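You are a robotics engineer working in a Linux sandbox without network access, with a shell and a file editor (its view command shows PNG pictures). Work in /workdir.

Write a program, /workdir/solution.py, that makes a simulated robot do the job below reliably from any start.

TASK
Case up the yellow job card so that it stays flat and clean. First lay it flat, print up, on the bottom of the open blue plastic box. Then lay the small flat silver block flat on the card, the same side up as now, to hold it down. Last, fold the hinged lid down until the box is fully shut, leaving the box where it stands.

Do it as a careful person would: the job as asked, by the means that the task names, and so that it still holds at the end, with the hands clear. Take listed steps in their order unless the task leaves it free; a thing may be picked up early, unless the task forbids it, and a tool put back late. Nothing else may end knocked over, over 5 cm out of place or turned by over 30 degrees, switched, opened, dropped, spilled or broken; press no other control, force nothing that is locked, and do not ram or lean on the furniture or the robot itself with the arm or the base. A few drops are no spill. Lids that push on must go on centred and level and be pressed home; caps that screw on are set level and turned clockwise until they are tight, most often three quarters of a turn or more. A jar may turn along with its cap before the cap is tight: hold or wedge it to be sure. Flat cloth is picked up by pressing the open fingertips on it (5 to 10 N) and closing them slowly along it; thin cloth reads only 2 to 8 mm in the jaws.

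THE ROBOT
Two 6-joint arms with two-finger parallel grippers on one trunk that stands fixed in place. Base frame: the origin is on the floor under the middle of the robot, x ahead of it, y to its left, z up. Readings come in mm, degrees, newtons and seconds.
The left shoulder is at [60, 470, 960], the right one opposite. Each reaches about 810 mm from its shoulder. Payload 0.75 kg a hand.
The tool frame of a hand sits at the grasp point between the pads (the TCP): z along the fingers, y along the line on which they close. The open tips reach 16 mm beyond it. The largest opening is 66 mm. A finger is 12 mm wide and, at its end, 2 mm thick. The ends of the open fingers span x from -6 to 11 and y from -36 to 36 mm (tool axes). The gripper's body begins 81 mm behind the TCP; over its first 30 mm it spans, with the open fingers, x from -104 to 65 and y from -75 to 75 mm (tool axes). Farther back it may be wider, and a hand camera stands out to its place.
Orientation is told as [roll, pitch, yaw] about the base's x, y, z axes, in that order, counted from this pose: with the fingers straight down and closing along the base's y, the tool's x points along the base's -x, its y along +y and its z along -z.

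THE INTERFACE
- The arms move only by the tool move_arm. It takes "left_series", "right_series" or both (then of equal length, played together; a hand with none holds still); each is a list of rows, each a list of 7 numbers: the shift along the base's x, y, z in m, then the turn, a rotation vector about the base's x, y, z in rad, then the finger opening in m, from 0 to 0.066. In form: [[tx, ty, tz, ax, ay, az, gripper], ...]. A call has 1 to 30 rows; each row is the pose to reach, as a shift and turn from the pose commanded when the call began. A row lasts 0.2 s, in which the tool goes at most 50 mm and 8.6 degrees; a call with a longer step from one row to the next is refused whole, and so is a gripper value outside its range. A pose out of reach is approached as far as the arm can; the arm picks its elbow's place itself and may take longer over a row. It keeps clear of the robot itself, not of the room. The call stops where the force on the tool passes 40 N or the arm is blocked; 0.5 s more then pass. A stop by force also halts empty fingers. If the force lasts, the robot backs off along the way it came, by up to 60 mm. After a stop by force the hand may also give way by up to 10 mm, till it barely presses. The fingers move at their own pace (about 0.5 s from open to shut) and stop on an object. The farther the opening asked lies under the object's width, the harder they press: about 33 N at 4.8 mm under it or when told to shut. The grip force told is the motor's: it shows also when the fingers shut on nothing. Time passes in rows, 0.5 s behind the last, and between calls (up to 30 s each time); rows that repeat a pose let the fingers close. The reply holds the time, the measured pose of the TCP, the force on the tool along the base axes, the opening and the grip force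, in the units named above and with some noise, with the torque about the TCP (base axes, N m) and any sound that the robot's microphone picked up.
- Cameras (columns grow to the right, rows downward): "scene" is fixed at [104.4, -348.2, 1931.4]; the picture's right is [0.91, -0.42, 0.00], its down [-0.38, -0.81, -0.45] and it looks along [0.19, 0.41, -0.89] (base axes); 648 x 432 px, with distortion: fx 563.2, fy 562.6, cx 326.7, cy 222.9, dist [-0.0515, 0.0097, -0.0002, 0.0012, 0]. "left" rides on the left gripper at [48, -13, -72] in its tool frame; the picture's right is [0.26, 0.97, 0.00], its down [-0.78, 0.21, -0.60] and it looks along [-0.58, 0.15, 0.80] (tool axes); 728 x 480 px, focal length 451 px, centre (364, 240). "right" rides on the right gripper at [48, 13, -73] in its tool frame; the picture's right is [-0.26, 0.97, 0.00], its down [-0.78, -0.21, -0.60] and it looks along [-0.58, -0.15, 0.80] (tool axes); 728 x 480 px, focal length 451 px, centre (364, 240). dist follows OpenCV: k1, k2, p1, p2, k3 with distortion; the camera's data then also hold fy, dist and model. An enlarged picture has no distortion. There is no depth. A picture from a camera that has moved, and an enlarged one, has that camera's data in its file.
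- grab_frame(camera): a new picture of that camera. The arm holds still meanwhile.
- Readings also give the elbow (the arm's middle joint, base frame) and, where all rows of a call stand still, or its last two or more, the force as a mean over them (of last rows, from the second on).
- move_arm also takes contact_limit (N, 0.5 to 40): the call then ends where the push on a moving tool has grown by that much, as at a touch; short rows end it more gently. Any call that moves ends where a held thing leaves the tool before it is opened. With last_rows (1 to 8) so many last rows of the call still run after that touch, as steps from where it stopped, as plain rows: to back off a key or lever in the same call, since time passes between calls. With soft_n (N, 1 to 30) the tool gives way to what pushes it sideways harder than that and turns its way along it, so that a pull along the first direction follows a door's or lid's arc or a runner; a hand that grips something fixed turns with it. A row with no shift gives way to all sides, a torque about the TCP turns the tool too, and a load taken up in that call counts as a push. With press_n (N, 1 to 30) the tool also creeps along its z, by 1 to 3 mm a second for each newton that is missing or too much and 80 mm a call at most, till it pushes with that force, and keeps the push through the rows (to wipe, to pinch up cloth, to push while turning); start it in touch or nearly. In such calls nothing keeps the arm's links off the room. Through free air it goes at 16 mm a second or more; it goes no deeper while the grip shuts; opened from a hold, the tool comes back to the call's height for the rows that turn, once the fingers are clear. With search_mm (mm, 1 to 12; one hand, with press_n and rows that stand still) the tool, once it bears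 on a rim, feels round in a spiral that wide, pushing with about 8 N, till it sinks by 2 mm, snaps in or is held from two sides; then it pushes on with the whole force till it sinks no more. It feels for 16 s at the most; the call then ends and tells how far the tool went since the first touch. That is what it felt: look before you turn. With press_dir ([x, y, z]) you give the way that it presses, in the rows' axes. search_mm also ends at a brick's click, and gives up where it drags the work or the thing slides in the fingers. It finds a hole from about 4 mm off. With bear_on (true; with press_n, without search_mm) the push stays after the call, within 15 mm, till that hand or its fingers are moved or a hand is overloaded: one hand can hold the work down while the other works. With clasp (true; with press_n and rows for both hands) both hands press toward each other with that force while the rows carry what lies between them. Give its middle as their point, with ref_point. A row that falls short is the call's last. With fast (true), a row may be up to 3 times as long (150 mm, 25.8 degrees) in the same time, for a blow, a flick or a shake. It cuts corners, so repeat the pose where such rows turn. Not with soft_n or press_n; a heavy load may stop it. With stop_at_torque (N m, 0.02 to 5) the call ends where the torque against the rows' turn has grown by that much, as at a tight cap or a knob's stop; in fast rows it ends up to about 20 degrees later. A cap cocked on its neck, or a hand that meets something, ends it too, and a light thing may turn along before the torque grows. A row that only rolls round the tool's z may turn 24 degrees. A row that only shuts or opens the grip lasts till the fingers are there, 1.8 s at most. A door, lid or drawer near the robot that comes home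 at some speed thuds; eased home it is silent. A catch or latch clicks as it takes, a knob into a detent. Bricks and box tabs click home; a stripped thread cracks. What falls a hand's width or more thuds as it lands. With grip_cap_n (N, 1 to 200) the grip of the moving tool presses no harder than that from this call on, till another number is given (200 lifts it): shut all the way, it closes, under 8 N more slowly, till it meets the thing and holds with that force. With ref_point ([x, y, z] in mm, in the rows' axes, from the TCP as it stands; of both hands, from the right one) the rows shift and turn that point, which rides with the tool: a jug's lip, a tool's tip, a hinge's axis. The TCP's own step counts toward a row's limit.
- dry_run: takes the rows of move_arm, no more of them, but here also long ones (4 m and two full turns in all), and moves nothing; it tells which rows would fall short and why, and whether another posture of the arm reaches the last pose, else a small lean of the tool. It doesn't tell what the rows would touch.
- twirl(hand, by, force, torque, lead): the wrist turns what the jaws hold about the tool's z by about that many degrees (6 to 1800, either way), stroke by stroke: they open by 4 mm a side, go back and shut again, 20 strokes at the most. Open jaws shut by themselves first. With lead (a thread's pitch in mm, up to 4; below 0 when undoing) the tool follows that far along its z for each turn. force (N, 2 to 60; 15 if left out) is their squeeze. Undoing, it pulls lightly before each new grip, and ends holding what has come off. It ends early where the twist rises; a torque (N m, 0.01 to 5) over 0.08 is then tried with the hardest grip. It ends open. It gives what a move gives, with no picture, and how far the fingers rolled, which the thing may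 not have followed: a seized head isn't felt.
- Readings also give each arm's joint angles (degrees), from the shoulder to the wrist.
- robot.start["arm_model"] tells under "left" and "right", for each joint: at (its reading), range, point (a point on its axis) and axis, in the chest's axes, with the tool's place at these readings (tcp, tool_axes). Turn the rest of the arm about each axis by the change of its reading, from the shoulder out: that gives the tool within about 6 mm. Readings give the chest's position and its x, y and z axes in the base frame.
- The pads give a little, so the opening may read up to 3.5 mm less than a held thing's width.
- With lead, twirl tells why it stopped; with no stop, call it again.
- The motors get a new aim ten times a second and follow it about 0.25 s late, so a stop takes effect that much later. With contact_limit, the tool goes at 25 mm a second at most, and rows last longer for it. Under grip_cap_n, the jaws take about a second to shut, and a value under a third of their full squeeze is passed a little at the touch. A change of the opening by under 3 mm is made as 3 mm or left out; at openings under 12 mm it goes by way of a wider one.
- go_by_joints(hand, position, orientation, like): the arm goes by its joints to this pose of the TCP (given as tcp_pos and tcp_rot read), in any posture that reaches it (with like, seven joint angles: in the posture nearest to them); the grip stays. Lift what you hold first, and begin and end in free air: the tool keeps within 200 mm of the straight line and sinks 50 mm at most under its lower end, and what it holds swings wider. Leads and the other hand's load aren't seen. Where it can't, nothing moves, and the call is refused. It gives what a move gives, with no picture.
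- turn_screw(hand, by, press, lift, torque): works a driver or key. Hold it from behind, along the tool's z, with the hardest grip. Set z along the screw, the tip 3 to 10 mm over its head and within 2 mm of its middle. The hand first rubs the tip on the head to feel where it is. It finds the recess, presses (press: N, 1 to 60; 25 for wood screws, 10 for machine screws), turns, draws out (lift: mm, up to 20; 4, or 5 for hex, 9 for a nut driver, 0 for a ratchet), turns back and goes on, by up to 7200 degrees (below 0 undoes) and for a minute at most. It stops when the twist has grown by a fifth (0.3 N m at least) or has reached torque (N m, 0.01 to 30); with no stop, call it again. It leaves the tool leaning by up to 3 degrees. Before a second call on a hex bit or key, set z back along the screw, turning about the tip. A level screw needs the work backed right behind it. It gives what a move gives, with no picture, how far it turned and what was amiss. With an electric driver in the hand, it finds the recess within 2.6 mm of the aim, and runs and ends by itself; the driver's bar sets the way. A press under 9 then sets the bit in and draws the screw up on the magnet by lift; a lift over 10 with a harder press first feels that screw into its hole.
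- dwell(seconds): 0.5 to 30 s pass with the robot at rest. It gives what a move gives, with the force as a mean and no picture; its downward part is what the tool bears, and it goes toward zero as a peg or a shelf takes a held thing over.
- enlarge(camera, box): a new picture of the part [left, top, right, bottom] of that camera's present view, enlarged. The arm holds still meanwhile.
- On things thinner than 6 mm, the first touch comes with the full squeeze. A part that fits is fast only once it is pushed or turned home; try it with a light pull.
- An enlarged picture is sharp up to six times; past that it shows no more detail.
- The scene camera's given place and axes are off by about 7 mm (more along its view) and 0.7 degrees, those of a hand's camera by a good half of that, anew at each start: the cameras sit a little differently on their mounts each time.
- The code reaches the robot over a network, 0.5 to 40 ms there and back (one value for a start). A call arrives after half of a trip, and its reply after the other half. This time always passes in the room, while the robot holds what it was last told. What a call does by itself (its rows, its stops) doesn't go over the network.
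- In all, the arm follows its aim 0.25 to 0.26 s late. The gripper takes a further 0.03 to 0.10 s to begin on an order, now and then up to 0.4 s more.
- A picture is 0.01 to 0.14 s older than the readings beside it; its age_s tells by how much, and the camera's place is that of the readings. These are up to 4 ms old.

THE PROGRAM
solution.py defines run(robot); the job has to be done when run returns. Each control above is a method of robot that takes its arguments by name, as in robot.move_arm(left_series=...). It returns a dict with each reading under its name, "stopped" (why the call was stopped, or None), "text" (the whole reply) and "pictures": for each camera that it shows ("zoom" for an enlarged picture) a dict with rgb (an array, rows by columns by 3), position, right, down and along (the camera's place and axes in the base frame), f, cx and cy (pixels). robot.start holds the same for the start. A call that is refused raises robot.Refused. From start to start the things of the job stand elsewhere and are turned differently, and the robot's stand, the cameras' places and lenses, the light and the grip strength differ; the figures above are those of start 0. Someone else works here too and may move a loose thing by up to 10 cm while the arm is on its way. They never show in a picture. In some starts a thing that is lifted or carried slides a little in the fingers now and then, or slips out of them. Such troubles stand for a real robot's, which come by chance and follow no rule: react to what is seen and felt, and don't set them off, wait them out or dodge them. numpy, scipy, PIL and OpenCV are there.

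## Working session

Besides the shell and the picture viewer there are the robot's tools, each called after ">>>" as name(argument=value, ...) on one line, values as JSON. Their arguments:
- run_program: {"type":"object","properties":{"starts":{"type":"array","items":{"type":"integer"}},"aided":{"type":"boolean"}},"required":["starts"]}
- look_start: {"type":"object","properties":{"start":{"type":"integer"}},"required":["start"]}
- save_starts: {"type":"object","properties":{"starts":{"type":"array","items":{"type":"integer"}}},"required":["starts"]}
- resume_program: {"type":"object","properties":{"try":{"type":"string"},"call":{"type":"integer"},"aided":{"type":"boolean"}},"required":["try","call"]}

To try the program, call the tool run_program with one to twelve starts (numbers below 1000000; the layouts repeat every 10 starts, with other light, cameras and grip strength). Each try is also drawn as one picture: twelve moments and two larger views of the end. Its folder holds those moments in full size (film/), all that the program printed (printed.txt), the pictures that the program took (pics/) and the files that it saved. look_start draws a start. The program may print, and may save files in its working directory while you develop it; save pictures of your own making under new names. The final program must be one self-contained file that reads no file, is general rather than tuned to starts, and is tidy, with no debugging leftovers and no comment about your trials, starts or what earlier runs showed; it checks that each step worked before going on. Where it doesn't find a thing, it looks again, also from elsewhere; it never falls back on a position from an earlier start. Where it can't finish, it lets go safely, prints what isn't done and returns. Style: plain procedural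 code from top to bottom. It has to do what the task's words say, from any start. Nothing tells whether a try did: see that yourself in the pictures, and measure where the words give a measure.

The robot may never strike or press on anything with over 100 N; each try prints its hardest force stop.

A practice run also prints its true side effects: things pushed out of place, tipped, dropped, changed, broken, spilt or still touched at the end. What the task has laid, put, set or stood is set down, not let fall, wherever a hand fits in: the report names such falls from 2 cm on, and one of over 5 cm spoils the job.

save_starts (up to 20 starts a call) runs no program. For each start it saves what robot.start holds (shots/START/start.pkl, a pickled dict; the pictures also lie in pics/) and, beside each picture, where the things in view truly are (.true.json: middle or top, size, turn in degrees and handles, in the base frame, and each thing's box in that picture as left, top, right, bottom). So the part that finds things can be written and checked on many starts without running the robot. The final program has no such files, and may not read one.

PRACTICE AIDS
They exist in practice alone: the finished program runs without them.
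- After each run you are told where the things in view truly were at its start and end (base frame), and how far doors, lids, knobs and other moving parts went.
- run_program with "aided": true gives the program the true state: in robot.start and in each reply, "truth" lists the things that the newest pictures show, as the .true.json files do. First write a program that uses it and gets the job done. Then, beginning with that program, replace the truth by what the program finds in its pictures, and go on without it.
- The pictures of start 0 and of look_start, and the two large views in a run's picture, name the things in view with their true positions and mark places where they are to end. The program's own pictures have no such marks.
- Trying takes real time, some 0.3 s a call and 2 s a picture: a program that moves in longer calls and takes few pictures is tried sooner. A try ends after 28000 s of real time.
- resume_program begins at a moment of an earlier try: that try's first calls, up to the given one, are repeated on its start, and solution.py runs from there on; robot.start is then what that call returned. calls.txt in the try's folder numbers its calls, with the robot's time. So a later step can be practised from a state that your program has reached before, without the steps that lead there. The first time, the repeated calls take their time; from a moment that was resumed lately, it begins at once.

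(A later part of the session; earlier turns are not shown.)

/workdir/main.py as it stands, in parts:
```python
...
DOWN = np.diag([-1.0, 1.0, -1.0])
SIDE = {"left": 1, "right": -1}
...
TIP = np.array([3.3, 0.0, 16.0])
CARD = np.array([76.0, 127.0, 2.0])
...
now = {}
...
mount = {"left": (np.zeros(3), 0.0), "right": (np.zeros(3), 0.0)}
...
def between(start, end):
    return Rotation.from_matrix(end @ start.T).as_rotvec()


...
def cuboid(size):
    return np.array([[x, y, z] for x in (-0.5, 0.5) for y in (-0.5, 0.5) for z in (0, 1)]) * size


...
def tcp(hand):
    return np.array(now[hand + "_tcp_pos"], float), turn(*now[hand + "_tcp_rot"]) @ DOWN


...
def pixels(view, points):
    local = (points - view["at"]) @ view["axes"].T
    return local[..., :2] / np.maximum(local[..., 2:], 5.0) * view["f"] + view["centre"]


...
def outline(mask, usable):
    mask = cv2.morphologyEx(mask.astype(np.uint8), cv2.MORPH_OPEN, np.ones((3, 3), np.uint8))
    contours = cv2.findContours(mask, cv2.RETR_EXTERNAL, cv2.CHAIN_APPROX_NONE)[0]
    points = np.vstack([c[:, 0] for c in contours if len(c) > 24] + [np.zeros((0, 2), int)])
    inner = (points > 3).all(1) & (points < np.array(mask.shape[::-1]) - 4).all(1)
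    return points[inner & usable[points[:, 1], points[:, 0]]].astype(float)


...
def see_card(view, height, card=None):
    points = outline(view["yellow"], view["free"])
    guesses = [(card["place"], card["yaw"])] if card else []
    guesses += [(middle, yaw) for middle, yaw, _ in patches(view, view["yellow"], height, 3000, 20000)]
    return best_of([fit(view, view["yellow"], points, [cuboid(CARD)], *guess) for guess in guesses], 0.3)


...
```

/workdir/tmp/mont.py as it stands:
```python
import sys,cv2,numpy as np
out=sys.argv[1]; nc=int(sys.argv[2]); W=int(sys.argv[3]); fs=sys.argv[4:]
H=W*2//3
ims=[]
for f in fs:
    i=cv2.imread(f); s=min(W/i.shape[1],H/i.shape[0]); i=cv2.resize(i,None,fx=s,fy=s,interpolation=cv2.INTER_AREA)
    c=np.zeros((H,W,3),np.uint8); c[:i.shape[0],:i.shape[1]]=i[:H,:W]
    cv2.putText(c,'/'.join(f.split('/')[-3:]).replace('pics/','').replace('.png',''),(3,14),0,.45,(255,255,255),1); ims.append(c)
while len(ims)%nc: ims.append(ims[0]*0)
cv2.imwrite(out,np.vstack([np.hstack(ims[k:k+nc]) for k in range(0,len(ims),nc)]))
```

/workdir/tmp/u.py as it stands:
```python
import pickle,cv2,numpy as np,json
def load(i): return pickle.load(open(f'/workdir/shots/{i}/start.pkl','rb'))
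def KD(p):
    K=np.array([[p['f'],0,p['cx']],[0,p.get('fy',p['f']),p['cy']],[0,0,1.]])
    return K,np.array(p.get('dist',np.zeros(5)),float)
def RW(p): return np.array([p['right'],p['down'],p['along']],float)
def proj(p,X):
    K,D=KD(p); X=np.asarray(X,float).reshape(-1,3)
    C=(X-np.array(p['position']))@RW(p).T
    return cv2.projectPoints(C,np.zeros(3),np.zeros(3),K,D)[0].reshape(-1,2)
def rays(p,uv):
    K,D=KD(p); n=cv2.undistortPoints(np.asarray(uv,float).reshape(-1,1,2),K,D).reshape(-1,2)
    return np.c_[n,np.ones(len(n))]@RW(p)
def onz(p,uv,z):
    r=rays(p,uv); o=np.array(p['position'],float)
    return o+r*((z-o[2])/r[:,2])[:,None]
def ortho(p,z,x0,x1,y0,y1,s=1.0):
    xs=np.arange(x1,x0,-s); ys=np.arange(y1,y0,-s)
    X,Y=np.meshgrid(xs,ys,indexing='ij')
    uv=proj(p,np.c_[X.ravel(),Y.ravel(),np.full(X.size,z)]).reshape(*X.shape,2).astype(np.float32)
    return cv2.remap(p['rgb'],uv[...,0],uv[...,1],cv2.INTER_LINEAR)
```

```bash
    """Set the far edge on the box's floor, then let the near edge down on the lower finger."""
    pitch, far, half = 30.0, 73.0, CARD[1] / 2
    sloped = turn(x=-pitch)
    level, axes = frame @ turn(z=-np.degrees(np.arctan2(frame[1, 0], frame[0, 0]))), frame.T @ tcp("right")[1]
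    for y, z in ((-125, RIM + 32), (far - 10, RIM + 22)):
        frame = turn(z=box["yaw"])
        move(robot, "right", (box["place"] + frame @ ([-4, y, z] + sloped @ [-12, 7 - 2 * half, 0]), level @ frame @ sloped @ axes), step=25)
        _, box = observe(robot, box)

    def reading(p, r):
        """What the arm has to read for the tool to have this pose in the box's frame."""
        frame = turn(z=box["yaw"])
        return read[0] + frame @ (p - true[0]), frame @ r @ true[1].T @ frame.T @ read[1]

    height = RIM + 22
    for _ in range(6):
        box, card, true = see_held_card(robot, box, height + half * sloped[1, 2], pitch)
        read = tcp("right")
        axes = card["axes"] * [np.sign(card["axes"][1, 1]), np.sign(card["axes"][1, 1]), 1]
        edge = card["origin"] + half * axes[:, 1]
        ready = edge[2] < FLOOR + 24 and np.abs(edge[:2] - [-2, far]).max() < 5
        near = np.abs(edge[:2] - [-2, far]).max() < 15
        height = FLOOR + (3 if ready else 15 if near else RIM + 10)
        change = sloped @ axes.T
        pose = [-2, far, height] + change @ (true[0] - edge), change @ true[1]
        move(robot, "right", reading(*pose), within=2.5, step=10)
        if ready:
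            break
    check(ready, "the card does not come into place over the box's floor")

    steep = turn(y=-18) @ turn(x=17) @ turn(z=-8) @ DOWN
    across = (pose[0] - 6 * pose[1][:, 2])[0]
    grip(robot, "right", 14)
    for share, slope, depth, width in ((0.4, 21, 20, 30), (0.7, 15, 18, 50), (1, 10, 13, 66), (1.1, 7, 7, 66), (1.15, 5, 1, 66)):
        axes = spin(between(pose[1], steep) * share) @ pose[1]
        rest = [across, far, FLOOR] + turn(x=-slope) @ [0, -CARD[1], 0]
        opening["right"] = width
        move(robot, "right", reading(rest - axes @ (TIP - [0, width / 2 + 0.08 * depth, depth]), axes), within=3, step=8)
        if share >= 1:
            card = see_card_in(*observe(robot, box), FLOOR + 8, 0)
            if card and tilt(card["axes"]) < 4:
                break
    shift(robot, "right", [0, 0, 30], step=15, within=10)
    shift(robot, "right", -80 * tcp("right")[1][:, 2], within=20)


def card_in_box(view, box):
    """The card, in the box's frame, if it lies flat on the floor."""
    card = see_card_in(view, box, FLOOR, 0)
    if card and tilt(card["axes"]) < 6 and card["origin"][2] < FLOOR + 9 and (np.abs(card["origin"][:2]) < [25, 38]).all():
        return card
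    return None


def put_card(robot):
    view, box = oversee(robot, find_box(robot))
    if card_in_box(view, box):
        return
    park(robot, "left")
    card = slide_to_edge(robot, search(robot, "card", see_card, box["place"][2]))
    _, box = oversee(robot, box)
    lay_card(robot, box, take_card(robot, card))
    park(robot, "right")
    check(card_in_box(*observe(robot, box)), "the card does not lie flat on the box's floor")


# The block

def take_block(robot, block):
    """Grip the block by two sides with the hand pitched, which lets it reach into the box."""
    heights = [120, 40, 0]
    for _ in range(10):
        heading = wrap(block["yaw"] + 15, 90) - 15
        width = BLOCK[0] if abs(wrap(block["yaw"] - heading)) > 45 else BLOCK[1]
        axes = turn(y=-22, z=heading) @ DOWN
        height = heights.pop(0)
        opening["left"] = OPEN if height > 100 else width + 24
        hold = block["place"] + [0, 0, 4 - BLOCK[2]] - axes @ TIP
        move(robot, "left", (hold + turn(z=heading) @ [-0.35 * height, 0, height], axes), within=1.8 + height / 15, step=12 + height / 5)
        expected, block = block["place"], see_block(look(robot, "left"), block["place"][2] - BLOCK[2])
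        check(block, "the left camera lost sight of the block")
        if np.linalg.norm((block["place"] - expected)[:2]) > 5 + height / 4:
            shift(robot, "left", [0, 0, max(0, 40 - height)], within=10)
            heights = [120, 40, 0] if height > 100 else [40, 0]
        if not heights:
            break
    check(not heights, "the block does not lie still")
    if abs(grip(robot, "left", 0) - width + 1) > 3:
        grip(robot, "left", OPEN)
        check(False, "the fingers missed the block")
    p, r = tcp("left")
    shift(robot, "left", [0, 0, 25], step=15, within=10)
    return (block["place"] - [0, 0, BLOCK[2]] - p) @ r, turn(z=-heading) @ r


def lay_block(robot, box, card, base, axes):
    """Set the block on the card's middle; base is the middle of its underside in tool axes."""
    reach = box["place"] - shoulder("left")
    axes = turn(z=np.clip(np.degrees(np.arctan2(reach[1], reach[0])), -55, -35) + box["yaw"]) @ axes
    back = -axes[:, 2] * [1, 1, 0] / np.linalg.norm(axes[:2, 2])
    frame = turn(z=box["yaw"])
    card = {"place": box["place"] + frame @ card["origin"], "yaw": box["yaw"] + card["yaw"]}
    high = card["place"][2] + RIM + 25
    p, r = tcp("left")
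    move(robot, "left", (np.r_[p[:2], high + 15], r), within=10)
    for _ in range(3):
        expected = card["place"]
        move(robot, "left", (np.r_[(expected + 30 * back)[:2], high] - axes @ base, axes), step=25)
        card = see_card(look(robot, "left"), expected[2], card)
        check(card and holding("left"), "the card is not seen under the held block")
        if np.linalg.norm((card["place"] - expected)[:2]) < 20:
            break
    spot = card["place"] - axes @ base
    move(robot, "left", (np.r_[spot[:2], tcp("left")[0][2]], axes), (spot + [0, 0, 14], axes), within=3, step=15)
    touch_down(robot, "left", 3)
    grip(robot, "left", now["left_grip_width"] + 16)
    shift(robot, "left", [0, 0, 30], step=15, within=10)
    shift(robot, "left", 90 * -axes[:, 2], within=20)
    opening["left"] = OPEN


def block_on_card(view, box):
    """Whether something of the block's size lies wholly on the card."""
    card = card_in_box(view, box)
    check(card, "the card does not lie flat on the box's floor")
    on_card = seen_from(seen_from(view, box), card)
    cover = silhouette(on_card, [cuboid(CARD - [3, 3, 0])]) & ~view["yellow"] & view["free"]
    cover = grown(~grown(~cover, 6), 6)
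    return bool(patches(on_card, cover, BLOCK[2], 650, 1800))


def put_block(robot):
    view, box = oversee(robot, find_box(robot))
    if block_on_card(view, box):
        return
    card = card_in_box(view, box)
    park(robot, "left")
    lay_block(robot, box, card, *take_block(robot, search(robot, "block", see_block, box["place"][2])))
    check(block_on_card(*oversee(robot, box)), "the block does not lie on the card")


# The lid

def astride(box, angle, depth):
    """The open right hand astride the lid's right side, the lower finger this deep under its wall."""
    pitch, play = np.interp(angle, [15, WIDE_OPEN], [40, -15]), np.interp(angle, [55, WIDE_OPEN], [0, 20])
    frame = turn(z=box["yaw"])
    axes = frame @ turn(y=angle) @ turn(x=90 - pitch, z=-20) @ DOWN
    wall = swung(HINGE + [-100, -LID_RINGS[0][1], -play], angle)
    return box["place"] + frame @ wall - axes @ (TIP - [0, OPEN / 2, depth]), box["level"] @ axes


def lower_lid(robot, box):
    """Tip the lid over with one finger, ease it down on the other and draw that out."""
    for _ in range(3):
        expected = box["place"]
        move(robot, "right", viewpoint("right", expected + turn(z=box["yaw"]) @ [45, 0, 60], box["yaw"] + 75, 45, 330, 165), within=10)
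        box = see_box(look(robot, "right"), expected[2], box, (box["angle"],))
        check(box, "the right camera lost sight of the box")
        if np.linalg.norm(box["place"] - expected) < 35:
            break
    move(robot, "right", astride(box, box["angle"], -40), within=4)
    move(robot, "right", astride(box, box["angle"], 16), within=3, step=15)
    for angles in np.array_split(np.linspace(box["angle"], 15, 19)[1:], 5):
        move(robot, "right", *[astride(box, angle, 16) for angle in angles], within=3)
    p, r = tcp("right")
    follow(robot, "right", [(p + turn(z=box["yaw"]) @ [0, -45, 4], r)], 48)
    shift(robot, "right", [0, -20, 70], within=15)
    return box


def press_lid(robot, box):
    """Press over the catch, harder and harder, until it clicks."""
    reach = box["place"] - shoulder("right")
    axes = turn(y=-30, z=np.degrees(np.arctan2(reach[1], reach[0]))) @ DOWN
    spot = box["place"] + turn(z=box["yaw"]) @ [-44, 0, LID_TOP + 6] - axes @ TIP
    move(robot, "right", (spot + [0, 0, 50], axes))
    grip(robot, "right", 0)
    move(robot, "right", (spot + [0, 0, 10], axes), within=3, step=15)
    touch_down(robot, "right", 4)
    for force in (8, 12, 16, 20, 25, 30):
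        clicked = any("click" in sound for sound in sounds)
        press(robot, "right", force)
        if clicked:
            break
    shift(robot, "right", [0, 0, 70], within=20)


def shut_lid(robot):
    box = find_box(robot)
    move(robot, "left", viewpoint("left", box["place"] + [20, 0, 50], -60, 50, 400, -100), within=20)
    _, seen = observe(robot, box, (WIDE_OPEN, 90, 75, 0))
    box = seen
    if seen["angle"] > 0:
        sounds.clear()
        box = lower_lid(robot, seen)
        before, (_, seen) = seen["place"], observe(robot, seen, (WIDE_OPEN, 75, 15, 0))
        check(seen["angle"] == 0, "the lid did not come down")
        box["place"] = box["place"] + (seen["place"] - before) * [1, 1, 0]
    press_lid(robot, box)
    park(robot, "right")
    check(any("click" in sound for sound in sounds), "the catch did not click")
    check(observe(robot, seen, (WIDE_OPEN, 15, 0))[1]["angle"] == 0, "the lid stands open")
    park(robot, "left")


def withdraw(robot):
    """Set down what a hand still holds, and take both hands away."""
    for hand in SIDE:
        try:
            if holding(hand):
                touch_down(robot, hand, 2)
                grip(robot, hand, now[hand + "_grip_width"] + 20)
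                shift(robot, hand, -40 * tcp(hand)[1][:, 2], within=15)
            park(robot, hand)
        except (RuntimeError, robot.Refused) as trouble:
            print(f"The {hand} hand could not withdraw: {trouble}")


def run(robot):
    now.update(robot.start)
    steps = [("lay the card in the box", put_card), ("lay the block on the card", put_block), ("shut the lid", shut_lid)]
    withdraw(robot)
    for done, (name, step) in enumerate(steps):
        for _ in range(4):
            try:
                step(robot)
                break
            except (RuntimeError, robot.Refused) as trouble:
                print(f"Trying to {name}: {trouble}")
                withdraw(robot)
        else:
            print("Not done:", "; ".join(name for name, _ in steps[done:]))
            return
    print("Done: the card lies under the block in the shut box.")
E
cat > tmp/t1.py <<'E'
import sys,time; sys.path.insert(0,'.'); sys.path.insert(0,'tmp')
from main import *
from u import load
np.set_printoptions(precision=0,suppress=True,linewidth=220)
B={0:(410,70),1:(460,20),2:(410,-30),3:(410,-30),4:(460,20),5:(460,20),6:(460,20),7:(460,20),8:(460,20),9:(410,20)}
def s(t,p): return 'NONE'.ljust(30) if not t else f"{t['place']-p} {t['yaw']:.0f} {t['match']:.2f} {t.get('angle','')}".ljust(34)
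for i in range(40):
    d=load(i); b=np.array([*B[i%10],900.]); t0=time.time()
    v=make_view(d['pictures']['scene'])
    box=see_box(v,910,angles=(105,80,0)); h=box['place'][2] if box else 900
    print(i,s(box,b),s(see_card(v,h),b+[-20,-240,0]),s(see_block(v,h),b+[-40,210,9]),round(time.time()-t0,1))
E
python3 tmp/t1.py
```

```text
0 [15. 25.  4.] -0 0.98 105          [-1.  5.  4.] 0 0.91               [-15. -22.   7.] 90 0.77           0.2
1 [ 6. -1.  6.] -1 0.98 105          [-4. -8.  7.] -1 0.88              [ -4. -21.   7.] -90 0.77          0.2
2 [-5. -9.  1.] -0 0.98 105          [ -2. -16.  -4.] 0 0.66            [-8. -1.  6.] 89 0.90              0.2
3 [ 10. -12.   5.] 1 0.97 105        [-1.  0.  7.] 0 0.97               [-3. 16. 13.] 99 0.46              0.3
4 [ 6. 21. -6.] -0 0.97 105          [-1. 10. -5.] 0 0.95               [-3. 23. -8.] -91 0.59             0.2
5 [2. 2. 0.] -1 0.98 105             [-16.  10.   4.] -1 0.97           [-8. -7.  4.] 88 0.89              0.3
6 [6. 2. 5.] -0 0.98 105             [-1.  1.  5.] 0 0.96               [-5.  2. 12.] 89 0.91              0.3
7 [ 13.  11. -15.] -0 0.98 105       [ 4.  8. -5.] -0 0.97              [ 13.   7. -14.] -90 0.80          0.2
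8 [10. 16. -2.] -0 0.98 105          [ 1. -1. -1.] 0 0.87               [ -7. -14.  -1.] 89 0.81           0.3
9 [ 13.  10. -12.] -1 0.96 105       [ 12.  12. -11.] -1 0.56           [ 16.   7. -11.] -90 0.73          0.3
10 [ 9. 12.  7.] 0 0.98 105           [-1. -5.  8.] 0 0.97               [-4. -4.  7.] 91 0.77              0.2
11 [ 2. 10. 12.] 0 0.93 105           [-25. -22.  17.] 0 0.76            [-11. -30.  13.] 90 0.65           0.3
12 [11. -3.  8.] 0 0.98 105           [1. 1. 9.] 0 0.87                  [-5. 13. 14.] -89 0.94             0.3
13 [ -1.   5. -10.] 0 0.92 105        [-25.   2.   1.] 0 0.79            [ -9. -16.  -9.] -89 0.65          0.2
14 [  7.  -1. -17.] 0 0.98 105        [ -4.  13. -11.] 0 0.94            [ -7.   2. -15.] -90 0.80          0.4
15 [ 4.  1. -3.] 1 0.98 105           [ 5. 15.  6.] 1 0.93               [ -2. -16.   2.] 90 0.91           0.3
16 [ 2. -5.  2.] -0 0.98 105          [-17.  -0.   7.] -0 0.96           [-17. -17.   7.] 91 0.88           0.3
17 [ 4.  7. -8.] -0 0.96 105          [-17.   5.  -5.] -0 0.83           [-21. -14.  -5.] 91 0.67           0.3
18 [11. 13. -6.] 0 0.98 105           [-5. 17. -0.] 0 0.98               [-10. -13.  -1.] 89 0.92           0.4
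19 [ 1. 17. -9.] -0 0.98 105          [-20.  25.  -5.] -0 0.96           [-18.  26.  -9.] -91 0.81          0.2
20 [ 6. 16.  6.] 0 0.98 105           [10. -3. 11.] 0 0.97               [8. 7. 4.] -88 0.69                0.2
21 [9. 1. 4.] -0 0.94 105             [-6. -0.  9.] -0 0.83              NONE                           0.2
22 [  6.  -2. -13.] 0 0.93 105        [  5. -18. -13.] 0 0.69            [  4.  -6. -11.] -88 0.72          0.3
23 [ 11. -18.  -4.] 1 0.98 105        [ 2. -0. -4.] 0 0.93               [-10.  14.   1.] -88 0.93          0.3
24 [ 6. -9. -6.] -1 0.98 105          [-7. -5. -5.] -1 0.96              [-1.  1.  1.] 91 0.92              0.4
25 [  4.   9. -11.] -0 0.91 105       [-28.   5.  -8.] -0 0.77           [-29. -12.  -8.] -88 0.62          0.3
26 [ 5. 12. -7.] -1 0.95 105          [-12.   5.  -4.] -0 0.78           [-10.  -9.  -5.] 88 0.79           0.3
27 [ 0. -1.  2.] 0 0.67 105           [-12.  12.   3.] -0 0.78           [-19.   3.   8.] 89 0.84           0.4
28 [ 6.  2. 13.] -0 0.95 105          [-10.  11.  18.] -0 0.82           [-7. -6. 16.] 90 0.81              0.3
29 [ 11.  23. -15.] -0 0.97 105       [ 13.  -0. -15.] 0 0.95            [ 13.  12. -16.] -83 0.66          0.2
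30 [14. 23.  5.] -0 0.98 105          [6. 6. 8.] 0 0.91                  NONE                           0.2
31 [ 18.  14. -11.] -1 0.98 105       [ 6. 11. -7.] -1 0.96              [ 17.   2. -10.] -91 0.73          0.2
32 [14.  1. -2.] -1 0.98 105          [-3. -6. -1.] -1 0.95              [ -2. -16.   1.] 87 0.84           0.4
33 [ 4. -4. 10.] -0 0.98 105          [15. -4.  4.] 1 0.73               [ 1.  4. 16.] -95 0.84             0.2
34 [ 6. 10. 18.] 0 0.98 105           [-2. -8. 21.] 0 0.97               [ 0.  1. 17.] -88 0.70             0.2
35 [13.  1. -7.] -0 0.98 105          [-4. 10. -5.] -0 0.95              [-11.  -7.  -4.] -91 0.90          0.4
36 [5. 5. 2.] -0 0.98 105             [-10.   5.   7.] -0 0.97           [-5.  4.  2.] 88 0.75              0.2
37 [  3.   0. -13.] 0 0.98 105        [-5. -0. -6.] -0 0.96              [ -9. -13. -13.] 90 0.75           0.3
38 [-9.  4. 10.] 1 0.98 105           [-12.  -1.  15.] 1 0.92            NONE                           0.2
39 [ -1.   4. -13.] -0 0.98 105       [-3. 18. -9.] -0 0.96              [ -1.   4. -10.] 89 0.84           0.3
```

```bash
cd /workdir && cat > dbg.py <<'E'


# ---- debug wrapper
np.set_printoptions(precision=1,suppress=True,linewidth=250)
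import inspect
def _who(): return '>'.join(f.function for f in inspect.stack()[2:7][::-1] if f.function not in('run','move','shift','<module>','_w','_f','<lambda>') and 'solution' in f.filename)
def _wrap(name):
    g=globals()[name]
    def _w(*a,**k):
        t=g(*a,**k)
        if isinstance(t,dict):
            if name=='see_card_in': print(f"   {name} origin {t['origin']} rpy {Rotation.from_matrix(t['axes']).as_euler('xyz',degrees=True)} m {t['match']:.2f}")
            else: print(f"   {name} {t['place']} yaw {t['yaw']:.1f} lean {np.degrees(Rotation.from_matrix(t['level']).as_rotvec())[:2]} m {t['match']:.2f} {t.get('angle','')}")
        elif name=='see_held_card': print('   tool in box',t[2][0],'tip on card',(t[2][0]+t[2][1]@TIP-t[1]['origin'])@t[1]['axes'],'tool yaw on card %.1f'%np.degrees(np.arctan2(*(t[1]['axes'].T@t[2][1][:,2])[:2])))
        else: print('  ',name,t)
        return t
    globals()[name]=_w
for _n in ('see_box','see_card','see_card_in','see_block','see_edge','calibrate','see_held_card','block_on_card'): _wrap(_n)
_look=look
def look(robot,camera):
    print(f"LOOK {camera} t={now['time']} [{_who()}]")
    v=_look(robot,camera)
    T=[f"{x['name'][-5:]} {x['centre']} {x.get('yaw',x.get('now'))} t{x.get('tilt','')}" for x in now.get('truth',[]) if x['name'] in('lunch box lid','lunch box','gauge block','job card') and 'centre' in x]
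    if T: print('   TRUE',' | '.join(T))
    return v
_follow=follow
def follow(robot,hand,path,*a,**k):
    try:
        r=_follow(robot,hand,path,*a,**k); return r
    finally:
        p,R=tcp(hand)
        ex=[l[:160] for l in now['text'].split('\n') if not l.startswith(('left_','right_','chest','time','stops so far'))]
        print(f" {hand[0]} t={now['time']} [{_who()}] {p} err {p-path[-1][0]} {np.degrees(np.linalg.norm(between(R,path[-1][1]))):.1f} F {np.linalg.norm(now[hand+'_wrist_force']):.0f} w {now[hand+'_grip_width']} {k.get('press_n','')}",*ex)
E
cat main.py dbg.py > solution.py
```

```text
(no output)
```

>>> run_program(starts=[5], aided=true)

```text
start 5: the program ran to its end; ended at 258 s after 229 calls; force stops 2, the hardest at 45 N; side effects: none; picture: runs/014_start5/film.png
truly, at the start (base frame, mm): job card middle [440.0, -220.0, 901.0], turned -90.0 degrees; lunch box top [460.0, 20.0, 904.0], turned -90.0 degrees; gauge block middle [420.0, 230.0, 904.0], turned 0.0 degrees; lunch box lid middle [572.0, 20.0, 1010.0], turned to 105.0 degrees (shut 0.0, open 105.0); parts carton middle [460.0, 520.0, 935.0], turned -88.0 degrees; parts carton middle [460.0, 780.0, 935.0], turned -90.0 degrees
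truly, at the end (base frame, mm): job card middle [480.0, -204.0, 901.0], turned -70.0 degrees; lunch box top [460.0, 20.0, 904.0], turned -90.0 degrees; gauge block middle [420.0, 230.0, 904.0], turned 0.0 degrees; lunch box lid middle [572.0, 20.0, 1010.0], turned to 105.0 degrees (shut 0.0, open 105.0); parts carton middle [460.0, 520.0, 935.0], turned -88.0 degrees; rubber stamp middle [620.0, 200.0, 939.0], turned -90.0 degrees
truly, parts that move: lunch box lid turns from 0 (shut) to 105 (open) degrees: 105 at the start, 105 to 105 on the way, 105 at the end; stamps drawer slides from 0 (shut) to 368 (open) mm: 0 at the start, 0 to 0 on the way, 0 at the end; job clock mode dial turns from 0 (shut) to 70 (open) degrees: -0 at the start, -0 to -0 on the way, -0 at the end
7  965.6] err [-0.6 -0.9  1.2] 0.6 F 8 w 44.1  right joints allow a turn about the tool's z of: [150.0, -190.0]
LOOK right t=244.2 [put_card>slide_to_edge>drag]
   TRUE  card [480.0, -204.0, 901.0] -70.0 t0 | block [420.0, 230.0, 904.0] 0.0 t0 | x lid [572.0, 20.0, 1010.0] 105.0 t | h box [460.0, 20.0, 921.0] -90.0 t0
   see_card None
 r t=245.4 [put_card>slide_to_edge>drag] [ 474.4 -195.  1018.7] err [-0.4 -0.3 -6.9] 0.4 F 25 w 44.1  right joints allow a turn about the tool's z of: [150.0, -190.0]
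 r t=247.9 [put_card>slide_to_edge] [ 445.2 -198.3 1091.2] err [  5.1   3.4 -10.3] 2.6 F 26 w 65.9  right joints allow a turn about the tool's z of: [80.0, -260.0]
LOOK right t=247.9 [put_card>slide_to_edge]
   TRUE  card [480.0, -204.0, 901.0] -70.0 t0 | block [420.0, 230.0, 904.0] 0.0 t0 | x lid [572.0, 20.0, 1010.0] 105.0 t | h box [460.0, 20.0, 921.0] -90.0 t0
   see_card [ 476.6 -207.6  901.8] yaw 18.7 lean [0.  1.5] m 0.94 
   see_edge (array([ 476.6, -449.9,  901.8]), np.float64(0.15578347873189405))
 r t=250.8 [put_card>slide_to_edge>drag] [ 470.  -197.1  979.3] err [-5.4 -4.2 14.6] 2.6 F 5 w 44.1  right joints allow a turn about the tool's z of: [150.0, -190.0]
 r t=251.6 [put_card>slide_to_edge>drag] [ 473.9 -193.3  963.3] err [-1.5 -0.4 -1.4] 0.3 F 8 w 44.1  right joints allow a turn about the tool's z of: [150.0, -190.0]
LOOK right t=251.6 [put_card>slide_to_edge>drag]
   TRUE  card [480.0, -204.0, 901.0] -70.0 t0 | block [420.0, 230.0, 904.0] 0.0 t0 | x lid [572.0, 20.0, 1010.0] 105.0 t | h box [460.0, 20.0, 921.0] -90.0 t0
   see_card None
 r t=252.7 [put_card>slide_to_edge>drag] [ 474.8 -192.4 1020.9] err [ 0.9  0.9 -2.4] 0.1 F 26 w 44.1  right joints allow a turn about the tool's z of: [150.0, -190.0]
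Trying to lay the card in the box: the card does not come to the bench's edge
 l t=253.5 [withdraw>park] [ 301.8  406.1 1151. ] err [0. 0. 0.] 0.0 F 14 w 65.9  left joints allow a turn about the tool's z of: [180.0, -160.0]
 l t=254.2 [withdraw>park] [ 299.7  411.4 1150.4] err [-0.2  1.5  0.5] 0.4 F 15 w 65.9  left joints allow a turn about the tool's z of: [180.0, -160.0]
 r t=255.4 [withdraw>park] [ 457.1 -205.5 1081.9] err [-17.2 -13.  -38. ] 2.1 F 9 w 65.9  right joints allow a turn about the tool's z of: [150.0, -200.0]
 r t=257.5 [withdraw>park] [ 302.3 -408.1 1170.4] err [ 2.4  2.  20.5] 1.9 F 14 w 65.9  right joints allow a turn about the tool's z of: [160.0, -180.0]
Not done: lay the card in the box; lay the block on the card; shut the lid
```

```bash
cd /workdir && sed -i "s/'time','stops so far'))\]/'time','stops so far','left joints','right joints'))]/" dbg.py; sed -i 's/  \(left\|right\) joints allow.*\]//' runs/014_start5/printed.txt; cut -c1-230 runs/014_start5/printed.txt | head -70; grep -n "stopped\|Trying" runs/014_start5/printed.txt | cut -c1-260
```

```text
 l t=0.8 [withdraw>park] [ 300.4  470.5 1158. ] err [0. 0. 0.] 0.0 F 3 w 65.9
 l t=1.7 [withdraw>park] [ 297.8  412.  1153.9] err [-2.1  2.1  4. ] 0.5 F 7 w 65.9
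 r t=2.5 [withdraw>park] [ 300.4 -469.7 1157.5] err [0. 0. 0.] 0.0 F 3 w 65.9
 r t=3.4 [withdraw>park] [ 299.6 -413.  1154.8] err [-0.3 -2.9  4.9] 0.5 F 8 w 65.9
LOOK scene t=3.4 [put_card>find_box>search]
   TRUE  card [440.0, -220.0, 901.0] -90.0 t0 | block [420.0, 230.0, 904.0] 0.0 t0 | x lid [572.0, 20.0, 1010.0] 105.0 t
   see_box [460.5  19.  901.2] yaw -1.2 lean [0.1 0.8] m 0.98 105.0
 l t=6.2 [put_card>oversee] [ 464.8  123.3 1136.8] err [-0.2  2.4 -8.7] 1.5 F 24 w 65.9
LOOK left t=6.2 [put_card>oversee>observe]
   calibrate (array([-6. ,  0.1,  1.5]), np.float32(0.7741529))
   TRUE  card [440.0, -220.0, 901.0] -90.0 t0 | block [420.0, 230.0, 904.0] 0.0 t0 | x lid [572.0, 20.0, 1010.0] 105.0 t | h box [460.0, 20.0, 921.0] -90.0 t0
   see_box [459.5  17.9 899.5] yaw -0.6 lean [-0.1 -0.3] m 0.57 105.0
   see_card_in None
 l t=7.3 [put_card>park] [ 465.4  122.  1137.1] err [ 0.6 -1.3  0.3] 0.2 F 23 w 65.9
 l t=9.9 [put_card>park] [ 304.5  405.4 1150.9] err [ 4.6 -4.5  1. ] 2.6 F 15 w 65.9
LOOK scene t=9.9 [put_card>search]
   TRUE  card [440.0, -220.0, 901.0] -90.0 t0 | block [420.0, 230.0, 904.0] 0.0 t0 | x lid [572.0, 20.0, 1010.0] 105.0 t
   see_card [ 423.7 -208.9  904.1] yaw -1.2 lean [-0.5  0.2] m 0.97 
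 r t=12.5 [put_card>slide_to_edge] [ 384.5 -204.1 1096.9] err [-2.6 -2.  -7.3] 1.5 F 17 w 65.9
LOOK right t=12.5 [put_card>slide_to_edge]
   calibrate (array([-0.3, -1.2,  4. ]), np.float32(0.9022999))
   TRUE  card [440.0, -220.0, 901.0] -90.0 t0 | block [420.0, 230.0, 904.0] 0.0 t0 | x lid [572.0, 20.0, 1010.0] 105.0 t | h box [460.0, 20.0, 921.0] -90.0 t0
   see_card [ 440.  -221.6  901.2] yaw -0.9 lean [-0.2  2.1] m 0.97 
   see_edge (array([ 440. , -446.7,  901.2]), np.float64(-0.7441682915432809))
 r t=15.2 [put_card>slide_to_edge>drag] [ 443.2 -205.5  966.4] err [-0.9  1.1  2.4] 1.7 F 8 w 44.1
LOOK right t=15.2 [put_card>slide_to_edge>drag]
   TRUE  card [440.0, -220.0, 901.0] -90.0 t0 | block [420.0, 230.0, 904.0] 0.0 t0 | x lid [572.0, 20.0, 1010.0] 105.0 t | h box [460.0, 20.0, 921.0] -90.0 t0
   see_card [ 453.6 -222.   900.8] yaw -1.5 lean [-0.8  2. ] m 0.37 
 r t=16.3 [put_card>slide_to_edge>drag] [ 458.9 -204.4  930.1] err [1.1 2.6 1.4] 0.5 F 7 w 44.1
LOOK right t=16.3 [put_card>slide_to_edge>drag]
   TRUE  card [440.0, -220.0, 901.0] -90.0 t0 | block [420.0, 230.0, 904.0] 0.0 t0 | x lid [572.0, 20.0, 1010.0] 105.0 t | h box [460.0, 20.0, 921.0] -90.0 t0
   see_card None
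 r t=17.4 [put_card>slide_to_edge>drag] [ 458.9 -205.4  968.1] err [  0.  -1. -22.] 2.2 F 8 w 44.1
 r t=18.2 [put_card>slide_to_edge>drag] [ 461.6 -204.8  988.6] err [ 2.7 -0.4 -1.5] 0.4 F 9 w 44.1
 r t=20.5 [put_card>slide_to_edge] [ 421.8 -210.9 1104. ] err [4.7 4.3 3.1] 2.8 F 9 w 65.9
LOOK right t=20.5 [put_card>slide_to_edge]
   TRUE  card [440.0, -220.0, 901.0] -90.0 t0 | block [420.0, 230.0, 904.0] 0.0 t0 | x lid [572.0, 20.0, 1010.0] 105.0 t | h box [460.0, 20.0, 921.0] -90.0 t0
   see_card [ 436.7 -223.7  902.1] yaw -0.8 lean [0.  1.5] m 0.86 
   see_edge (array([ 436.7, -449.3,  902.1]), np.float64(0.19571213453459657))
 r t=23.0 [put_card>slide_to_edge>drag] [ 435.7 -212.5  986.1] err [-4.9 -3.7 21. ] 2.9 F 8 w 44.1
 r t=23.8 [put_card>slide_to_edge>drag] [ 440.6 -210.   965. ] err [ 0.  -1.2 -0.1] 0.5 F 7 w 44.1
LOOK right t=23.8 [put_card>slide_to_edge>drag]
   TRUE  card [440.0, -220.0, 901.0] -90.0 t0 | block [420.0, 230.0, 904.0] 0.0 t0 | x lid [572.0, 20.0, 1010.0] 105.0 t | h box [460.0, 20.0, 921.0] -90.0 t0
   see_card [ 453.5 -222.9  900.1] yaw -1.5 lean [-0.2  2. ] m 0.37 
 r t=24.9 [put_card>slide_to_edge>drag] [ 441.8 -209.4 1012.7] err [  1.2   0.6 -12.3] 1.0 F 15 w 44.1
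 r t=27.2 [put_card>slide_to_edge] [ 419.9 -213.4 1094.6] err [ 2.9  2.7 -5.5] 2.6 F 14 w 65.9
LOOK right t=27.2 [put_card>slide_to_edge]
   TRUE  card [440.0, -220.0, 901.0] -90.0 t0 | block [420.0, 230.0, 904.0] 0.0 t0 | x lid [572.0, 20.0, 1010.0] 105.0 t | h box [460.0, 20.0, 921.0] -90.0 t0
   see_card [ 437.2 -223.8  901.7] yaw -1.1 lean [0.1 1.5] m 0.85 
   see_edge (array([ 437.2, -449.3,  901.7]), np.float64(-0.3062882127319836))
 r t=29.7 [put_card>slide_to_edge>drag] [ 437.1 -210.9  982.3] err [-4.1 -2.  17.7] 2.4 F 7 w 44.1
 r t=30.5 [put_card>slide_to_edge>drag] [ 439.2 -209.8  962.7] err [-2.  -0.9 -1.9] 0.9 F 9 w 44.1
LOOK right t=30.5 [put_card>slide_to_edge>drag]
   TRUE  card [440.0, -220.0, 901.0] -90.0 t0 | block [420.0, 230.0, 904.0] 0.0 t0 | x lid [572.0, 20.0, 1010.0] 105.0 t | h box [460.0, 20.0, 921.0] -90.0 t0
   see_card [ 453.7 -223.4  900.2] yaw -1.6 lean [0.1 2.3] m 0.38 
 r t=31.5 [put_card>slide_to_edge>drag] [ 441.4 -208.6 1010.6] err [  2.2   1.2 -12.1] 0.8 F 13 w 44.1
 r t=33.9 [put_card>slide_to_edge] [ 420.6 -214.8 1095.6] err [ 3.5  1.8 -4.6] 2.9 F 11 w 65.9
LOOK right t=33.9 [put_card>slide_to_edge]
   TRUE  card [440.0, -220.0, 901.0] -90.0 t0 | block [420.0, 230.0, 904.0] 0.0 t0 | x lid [572.0, 20.0, 1010.0] 105.0 t | h box [460.0, 20.0, 921.0] -90.0 t0
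   see_card [ 436.8 -223.   901.4] yaw -1.0 lean [-0.   1.5] m 0.81 
   see_edge (array([ 436.8, -448.2,  901.4]), np.float64(-0.3468050226716364))
 r t=36.5 [put_card>slide_to_edge>drag] [ 436.5 -210.3  982.9] err [-4.3 -2.2 18.6] 2.6 F 7 w 44.1
 r t=37.3 [put_card>slide_to_edge>drag] [ 441.  -208.2  963.3] err [ 0.2 -0.1 -1. ] 0.4 F 5 w 44.1
LOOK right t=37.3 [put_card>slide_to_edge>drag]
   TRUE  card [440.0, -220.0, 901.0] -90.0 t0 | block [420.0, 230.0, 904.0] 0.0 t0 | x lid [572.0, 20.0, 1010.0] 105.0 t | h box [460.0, 20.0, 921.0] -90.0 t0
   see_card [ 453.1 -222.9  899.4] yaw -1.7 lean [-0.5  2. ] m 0.37 
 r t=38.3 [put_card>slide_to_edge>drag] [ 440.7 -208.4 1008.7] err [ -0.3  -0.2 -14.6] 1.5 F 12 w 44.1
 r t=40.7 [put_card>slide_to_edge] [ 420.5 -213.1 1095.9] err [ 3.9  3.  -3.5] 2.8 F 7 w 65.9
LOOK right t=40.7 [put_card>slide_to_edge]
   TRUE  card [440.0, -220.0, 901.0] -90.0 t0 | block [420.0, 230.0, 904.0] 0.0 t0 | x lid [572.0, 20.0, 1010.0] 105.0 t | h box [460.0, 20.0, 921.0] -90.0 t0
123:Trying to lay the card in the box: the card does not come to the bench's edge
234: r t=139.8 [put_card>slide_to_edge>drag] [ 479.4 -229.6  920.2] err [ 1.9  0.9 39.5] 4.0 F 16 w 43.9 stopped in row 2 (right hand): the force on the tool passed its limit at 45 N (the readings are from after the stop); the commanded pose is now the measure
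235:Trying to lay the card in the box: stopped in row 2 (right hand): the force on the tool passed its limit at 45 N (the readings are from after the stop); the commanded pose is now the measured one
287: r t=174.2 [put_card>slide_to_edge>drag] [ 495.6 -221.5  920.1] err [ 3.3  1.8 38. ] 3.9 F 19 w 43.9 stopped in row 2 (right hand): the force on the tool passed its limit at 45 N (the readings are from after the stop); the commanded pose is now the measure
288:Trying to lay the card in the box: stopped in row 2 (right hand): the force on the tool passed its limit at 45 N (the readings are from after the stop); the commanded pose is now the measured one
408:Trying to lay the card in the box: the card does not come to the bench's edge
```

```bash
cd /workdir && sed -n '224,236p' runs/014_start5/printed.txt | cut -c1-200; P=runs/014_start5/pics; python3 tmp/mont.py tmp/a.png 4 400 $(ls $P/*_left.png | sed -n 2p) $(ls $P/*_right.png | sed -n '2,4p')
```

```text
 r t=135.2 [put_card>slide_to_edge] [ 440.6 -218.7 1072.3] err [4.  1.7 2.6] 2.6 F 10 w 65.9
LOOK right t=135.2 [put_card>slide_to_edge]
   TRUE  card [443.0, -218.0, 901.0] -90.0 t0 | block [420.0, 230.0, 904.0] 0.0 t0 | x lid [572.0, 20.0, 1010.0] 105.0 t | h box [460.0, 20.0, 921.0] -90.0 t0
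   see_card [ 448.4 -247.7  845.4] yaw -0.4 lean [1.1 0.1] m 0.75 
 r t=136.4 [put_card>slide_to_edge] [ 411.9 -240.3 1053.2] err [0.1 0.7 7.8] 0.7 F 19 w 65.9
LOOK right t=136.4 [put_card>slide_to_edge]
   TRUE  card [443.0, -218.0, 901.0] -90.0 t0 | block [420.0, 230.0, 904.0] 0.0 t0 | x lid [572.0, 20.0, 1010.0] 105.0 t | h box [460.0, 20.0, 921.0] -90.0 t0
   see_card [ 473.4 -245.4  817.8] yaw -0.7 lean [-0.   2.1] m 0.72 
   see_edge (array([ 473.4, -531.4,  817.8]), np.float64(-0.8555192924814713))
 r t=138.9 [put_card>slide_to_edge>drag] [ 473.6 -232.   920. ] err [-3.9 -1.5 39.3] 4.0 F 36 w 44.1
 r t=139.8 [put_card>slide_to_edge>drag] [ 479.4 -229.6  920.2] err [ 1.9  0.9 39.5] 4.0 F 16 w 43.9 stopped in row 2 (right hand): the force on the tool passed its limit at 45 N (the readings are fro
Trying to lay the card in the box: stopped in row 2 (right hand): the force on the tool passed its limit at 45 N (the readings are from after the stop); the commanded pose is now the measured one
 l t=140.6 [withdraw>park] [ 302.9  405.3 1149.9] err [ 0.  -0.1  0. ] 0.1 F 2 w 65.9
```

View /workdir/tmp/a.png

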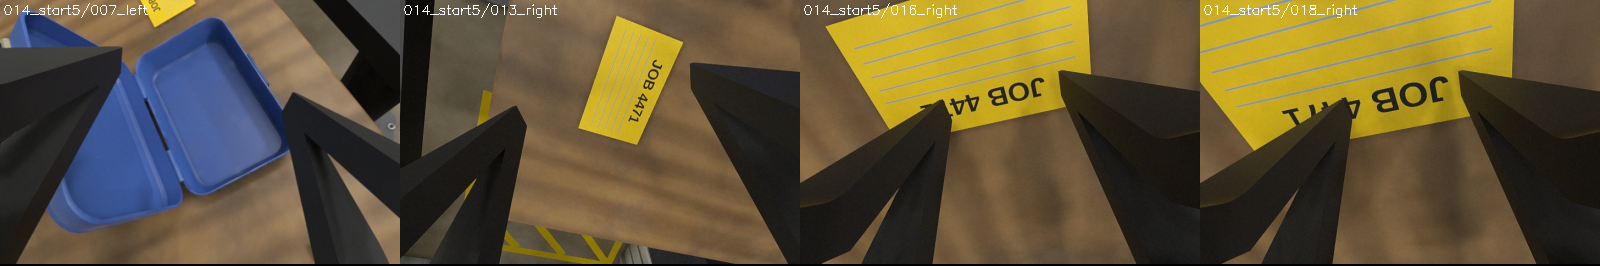

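```bash
cd /workdir && cat > tmp/rv.py <<'E'
"""replay views of a run: views(run) -> list of (file, camera, header, truth line); get(file, mount)"""
import sys,glob,json,re; sys.path.insert(0,'/workdir')
import main
from main import *
np.set_printoptions(precision=1,suppress=True,linewidth=220)
def looks(run):
    L=open(f'/workdir/runs/{run}/printed.txt').read().split('\n'); out=[]; w={'l':65.9,'r':65.9}; mt={'left':(np.zeros(3),0),'right':(np.zeros(3),0)}
    F=[f for f in sorted(glob.glob(f'/workdir/runs/{run}/pics/*.png')) if not f.split('/')[-1].startswith('000')]
    n=sum(l.startswith('LOOK') for l in L); F=F[-n:] if len(F)>n else F
    for i,l in enumerate(L):
        m=re.match(r' ([lr]) t=.* w ([\d.]+)',l)
        if m: w[m[1]]=float(m[2])
        if l.startswith('LOOK') and len(out)<len(F):
            cam=l.split()[1]; rest=[]
            for k in L[i+1:]:
                if not k.startswith('   '): break
                rest.append(k)
                m=re.match(r'   calibrate \(array\(\[(.*)\]\), np.float32\((.*)\)\)',k)
                if m and float(m[2])>mt[cam][1]: mt[cam]=(np.array([float(x) for x in m[1].split(',')]),float(m[2]))
            out.append(dict(file=F[len(out)],cam=cam,head=l,rest=rest,w=w.get(cam[0]),mount=mt.get(cam,(0,))[0]))
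    return out
class Fake:
    def __init__(s,r): s.r=r
    def grab_frame(s,camera): return s.r
def get(o):
    j=json.load(open(o['file'][:-3]+'json')); cam=o['cam']
    rgb=cv2.imread(o['file'])[:,:,::-1].copy()
    if cam=='scene' or True:
        pass
    p=dict(rgb=rgb,position=j['position'],right=j['right'],down=j['down'],along=j['along'],f=j['f'],cx=j['cx'],cy=j['cy'])
    for k in('dist','fy'):
        if k in j: p[k]=j[k]
    r={'pictures':{cam:p}}
    if cam!='scene':
        s=SIDE[cam]; A=np.array([[.2588*s,.9659,0],[-.7763,.208*s,-.595],[-.5747,.154*s,.8037]])
        R=Rotation.from_matrix(np.array([p['right'],p['down'],p['along']]).T@A).as_matrix()
        r[cam+'_tcp_pos']=np.array(p['position'])-R@[48,-13*s,-72.5]; r[cam+'_tcp_rot']=Rotation.from_matrix(R@DOWN).as_euler('xyz',degrees=True); r[cam+'_grip_width']=o['w']
        main.mount[cam]=(o['mount'],1.0)
    return look(Fake(r),cam)
def draw(v,mask,solids=(),pts=None):
    im=np.clip(v['rgb'],0,255).astype(np.uint8)[:,:,::-1].copy()
    im[~v['free']]//=2
    for c in cv2.findContours(mask.astype(np.uint8),cv2.RETR_LIST,cv2.CHAIN_APPROX_NONE)[0]: cv2.polylines(im,[c],True,(0,0,255),1)
    if pts is not None:
        for u,w in pts.astype(int): im[w,u]=(255,255,255)
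    for s in solids: cv2.polylines(im,[cv2.convexHull(pixels(v,s).round().astype(np.int32))],True,(0,255,0),1)
    return im
def solid(t,s): return s@t['axes'].T+t['origin']
def grid(T,n,out='/workdir/tmp/a.png',s=1):
    T=[cv2.resize(t,(int(728*s),int(480*s)),interpolation=cv2.INTER_AREA) for t in T]
    while len(T)%n: T.append(T[0]*0)
    cv2.imwrite(out,np.vstack([np.hstack(T[k:k+n]) for k in range(0,len(T),n)]))
E
cat runs/014_start5/pics/016_right.json; cat > tmp/t2.py <<'E'
from rv import *
L=looks('014_start5'); T=[]
for o in L:
    if any(t in o['head'] for t in ('t=15.2','t=135.2','t=136.4','t=16.3')):
        v=get(o); c=see_card(v,901,dict(place=np.array([440,-221,901.]),yaw=0)); print(o['file'],o['rest'][-2:],c and (c['place'],c['match']))
        T.append(draw(v,v['yellow'],[solid(c,cuboid(CARD))] if c else [],outline(v['yellow'],v['free'])))
grid(T,2)
E
cd tmp && python3 t2.py | cut -c1-400
```

```text
{"position": [400.7, -193.2, 1040.6], "right": [0.2753, 0.9613, -0.006], "down": [0.8064, -0.2274, 0.5459], "along": [0.5233, -0.1552, -0.8379], "f": 451.1, "cx": 364.0, "cy": 240.0, "age_s": 0.108}/workdir/runs/014_start5/pics/016_right.png ['   TRUE  card [440.0, -220.0, 901.0] -90.0 t0 | block [420.0, 230.0, 904.0] 0.0 t0 | x lid [572.0, 20.0, 1010.0] 105.0 t | h box [460.0, 20.0, 921.0] -90.0 t0', '   see_card [ 453.6 -222.   900.8] yaw -1.5 lean [-0.8  2. ] m 0.37 '] (array([ 453.6, -222.2,  901. ]), np.float64(0.37177226712563277))
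/workdir/runs/014_start5/pics/018_right.png ['   TRUE  card [440.0, -220.0, 901.0] -90.0 t0 | block [420.0, 230.0, 904.0] 0.0 t0 | x lid [572.0, 20.0, 1010.0] 105.0 t | h box [460.0, 20.0, 921.0] -90.0 t0', '   see_card None'] None
/workdir/runs/014_start5/pics/144_right.png ['   TRUE  card [443.0, -218.0, 901.0] -90.0 t0 | block [420.0, 230.0, 904.0] 0.0 t0 | x lid [572.0, 20.0, 1010.0] 105.0 t | h box [460.0, 20.0, 921.0] -90.0 t0', '   see_card [ 448.4 -247.7  845.4] yaw -0.4 lean [1.1 0.1] m 0.75 '] None
/workdir/runs/014_start5/pics/146_right.png ['   see_card [ 473.4 -245.4  817.8] yaw -0.7 lean [-0.   2.1] m 0.72 ', '   see_edge (array([ 473.4, -531.4,  817.8]), np.float64(-0.8555192924814713))'] None
```

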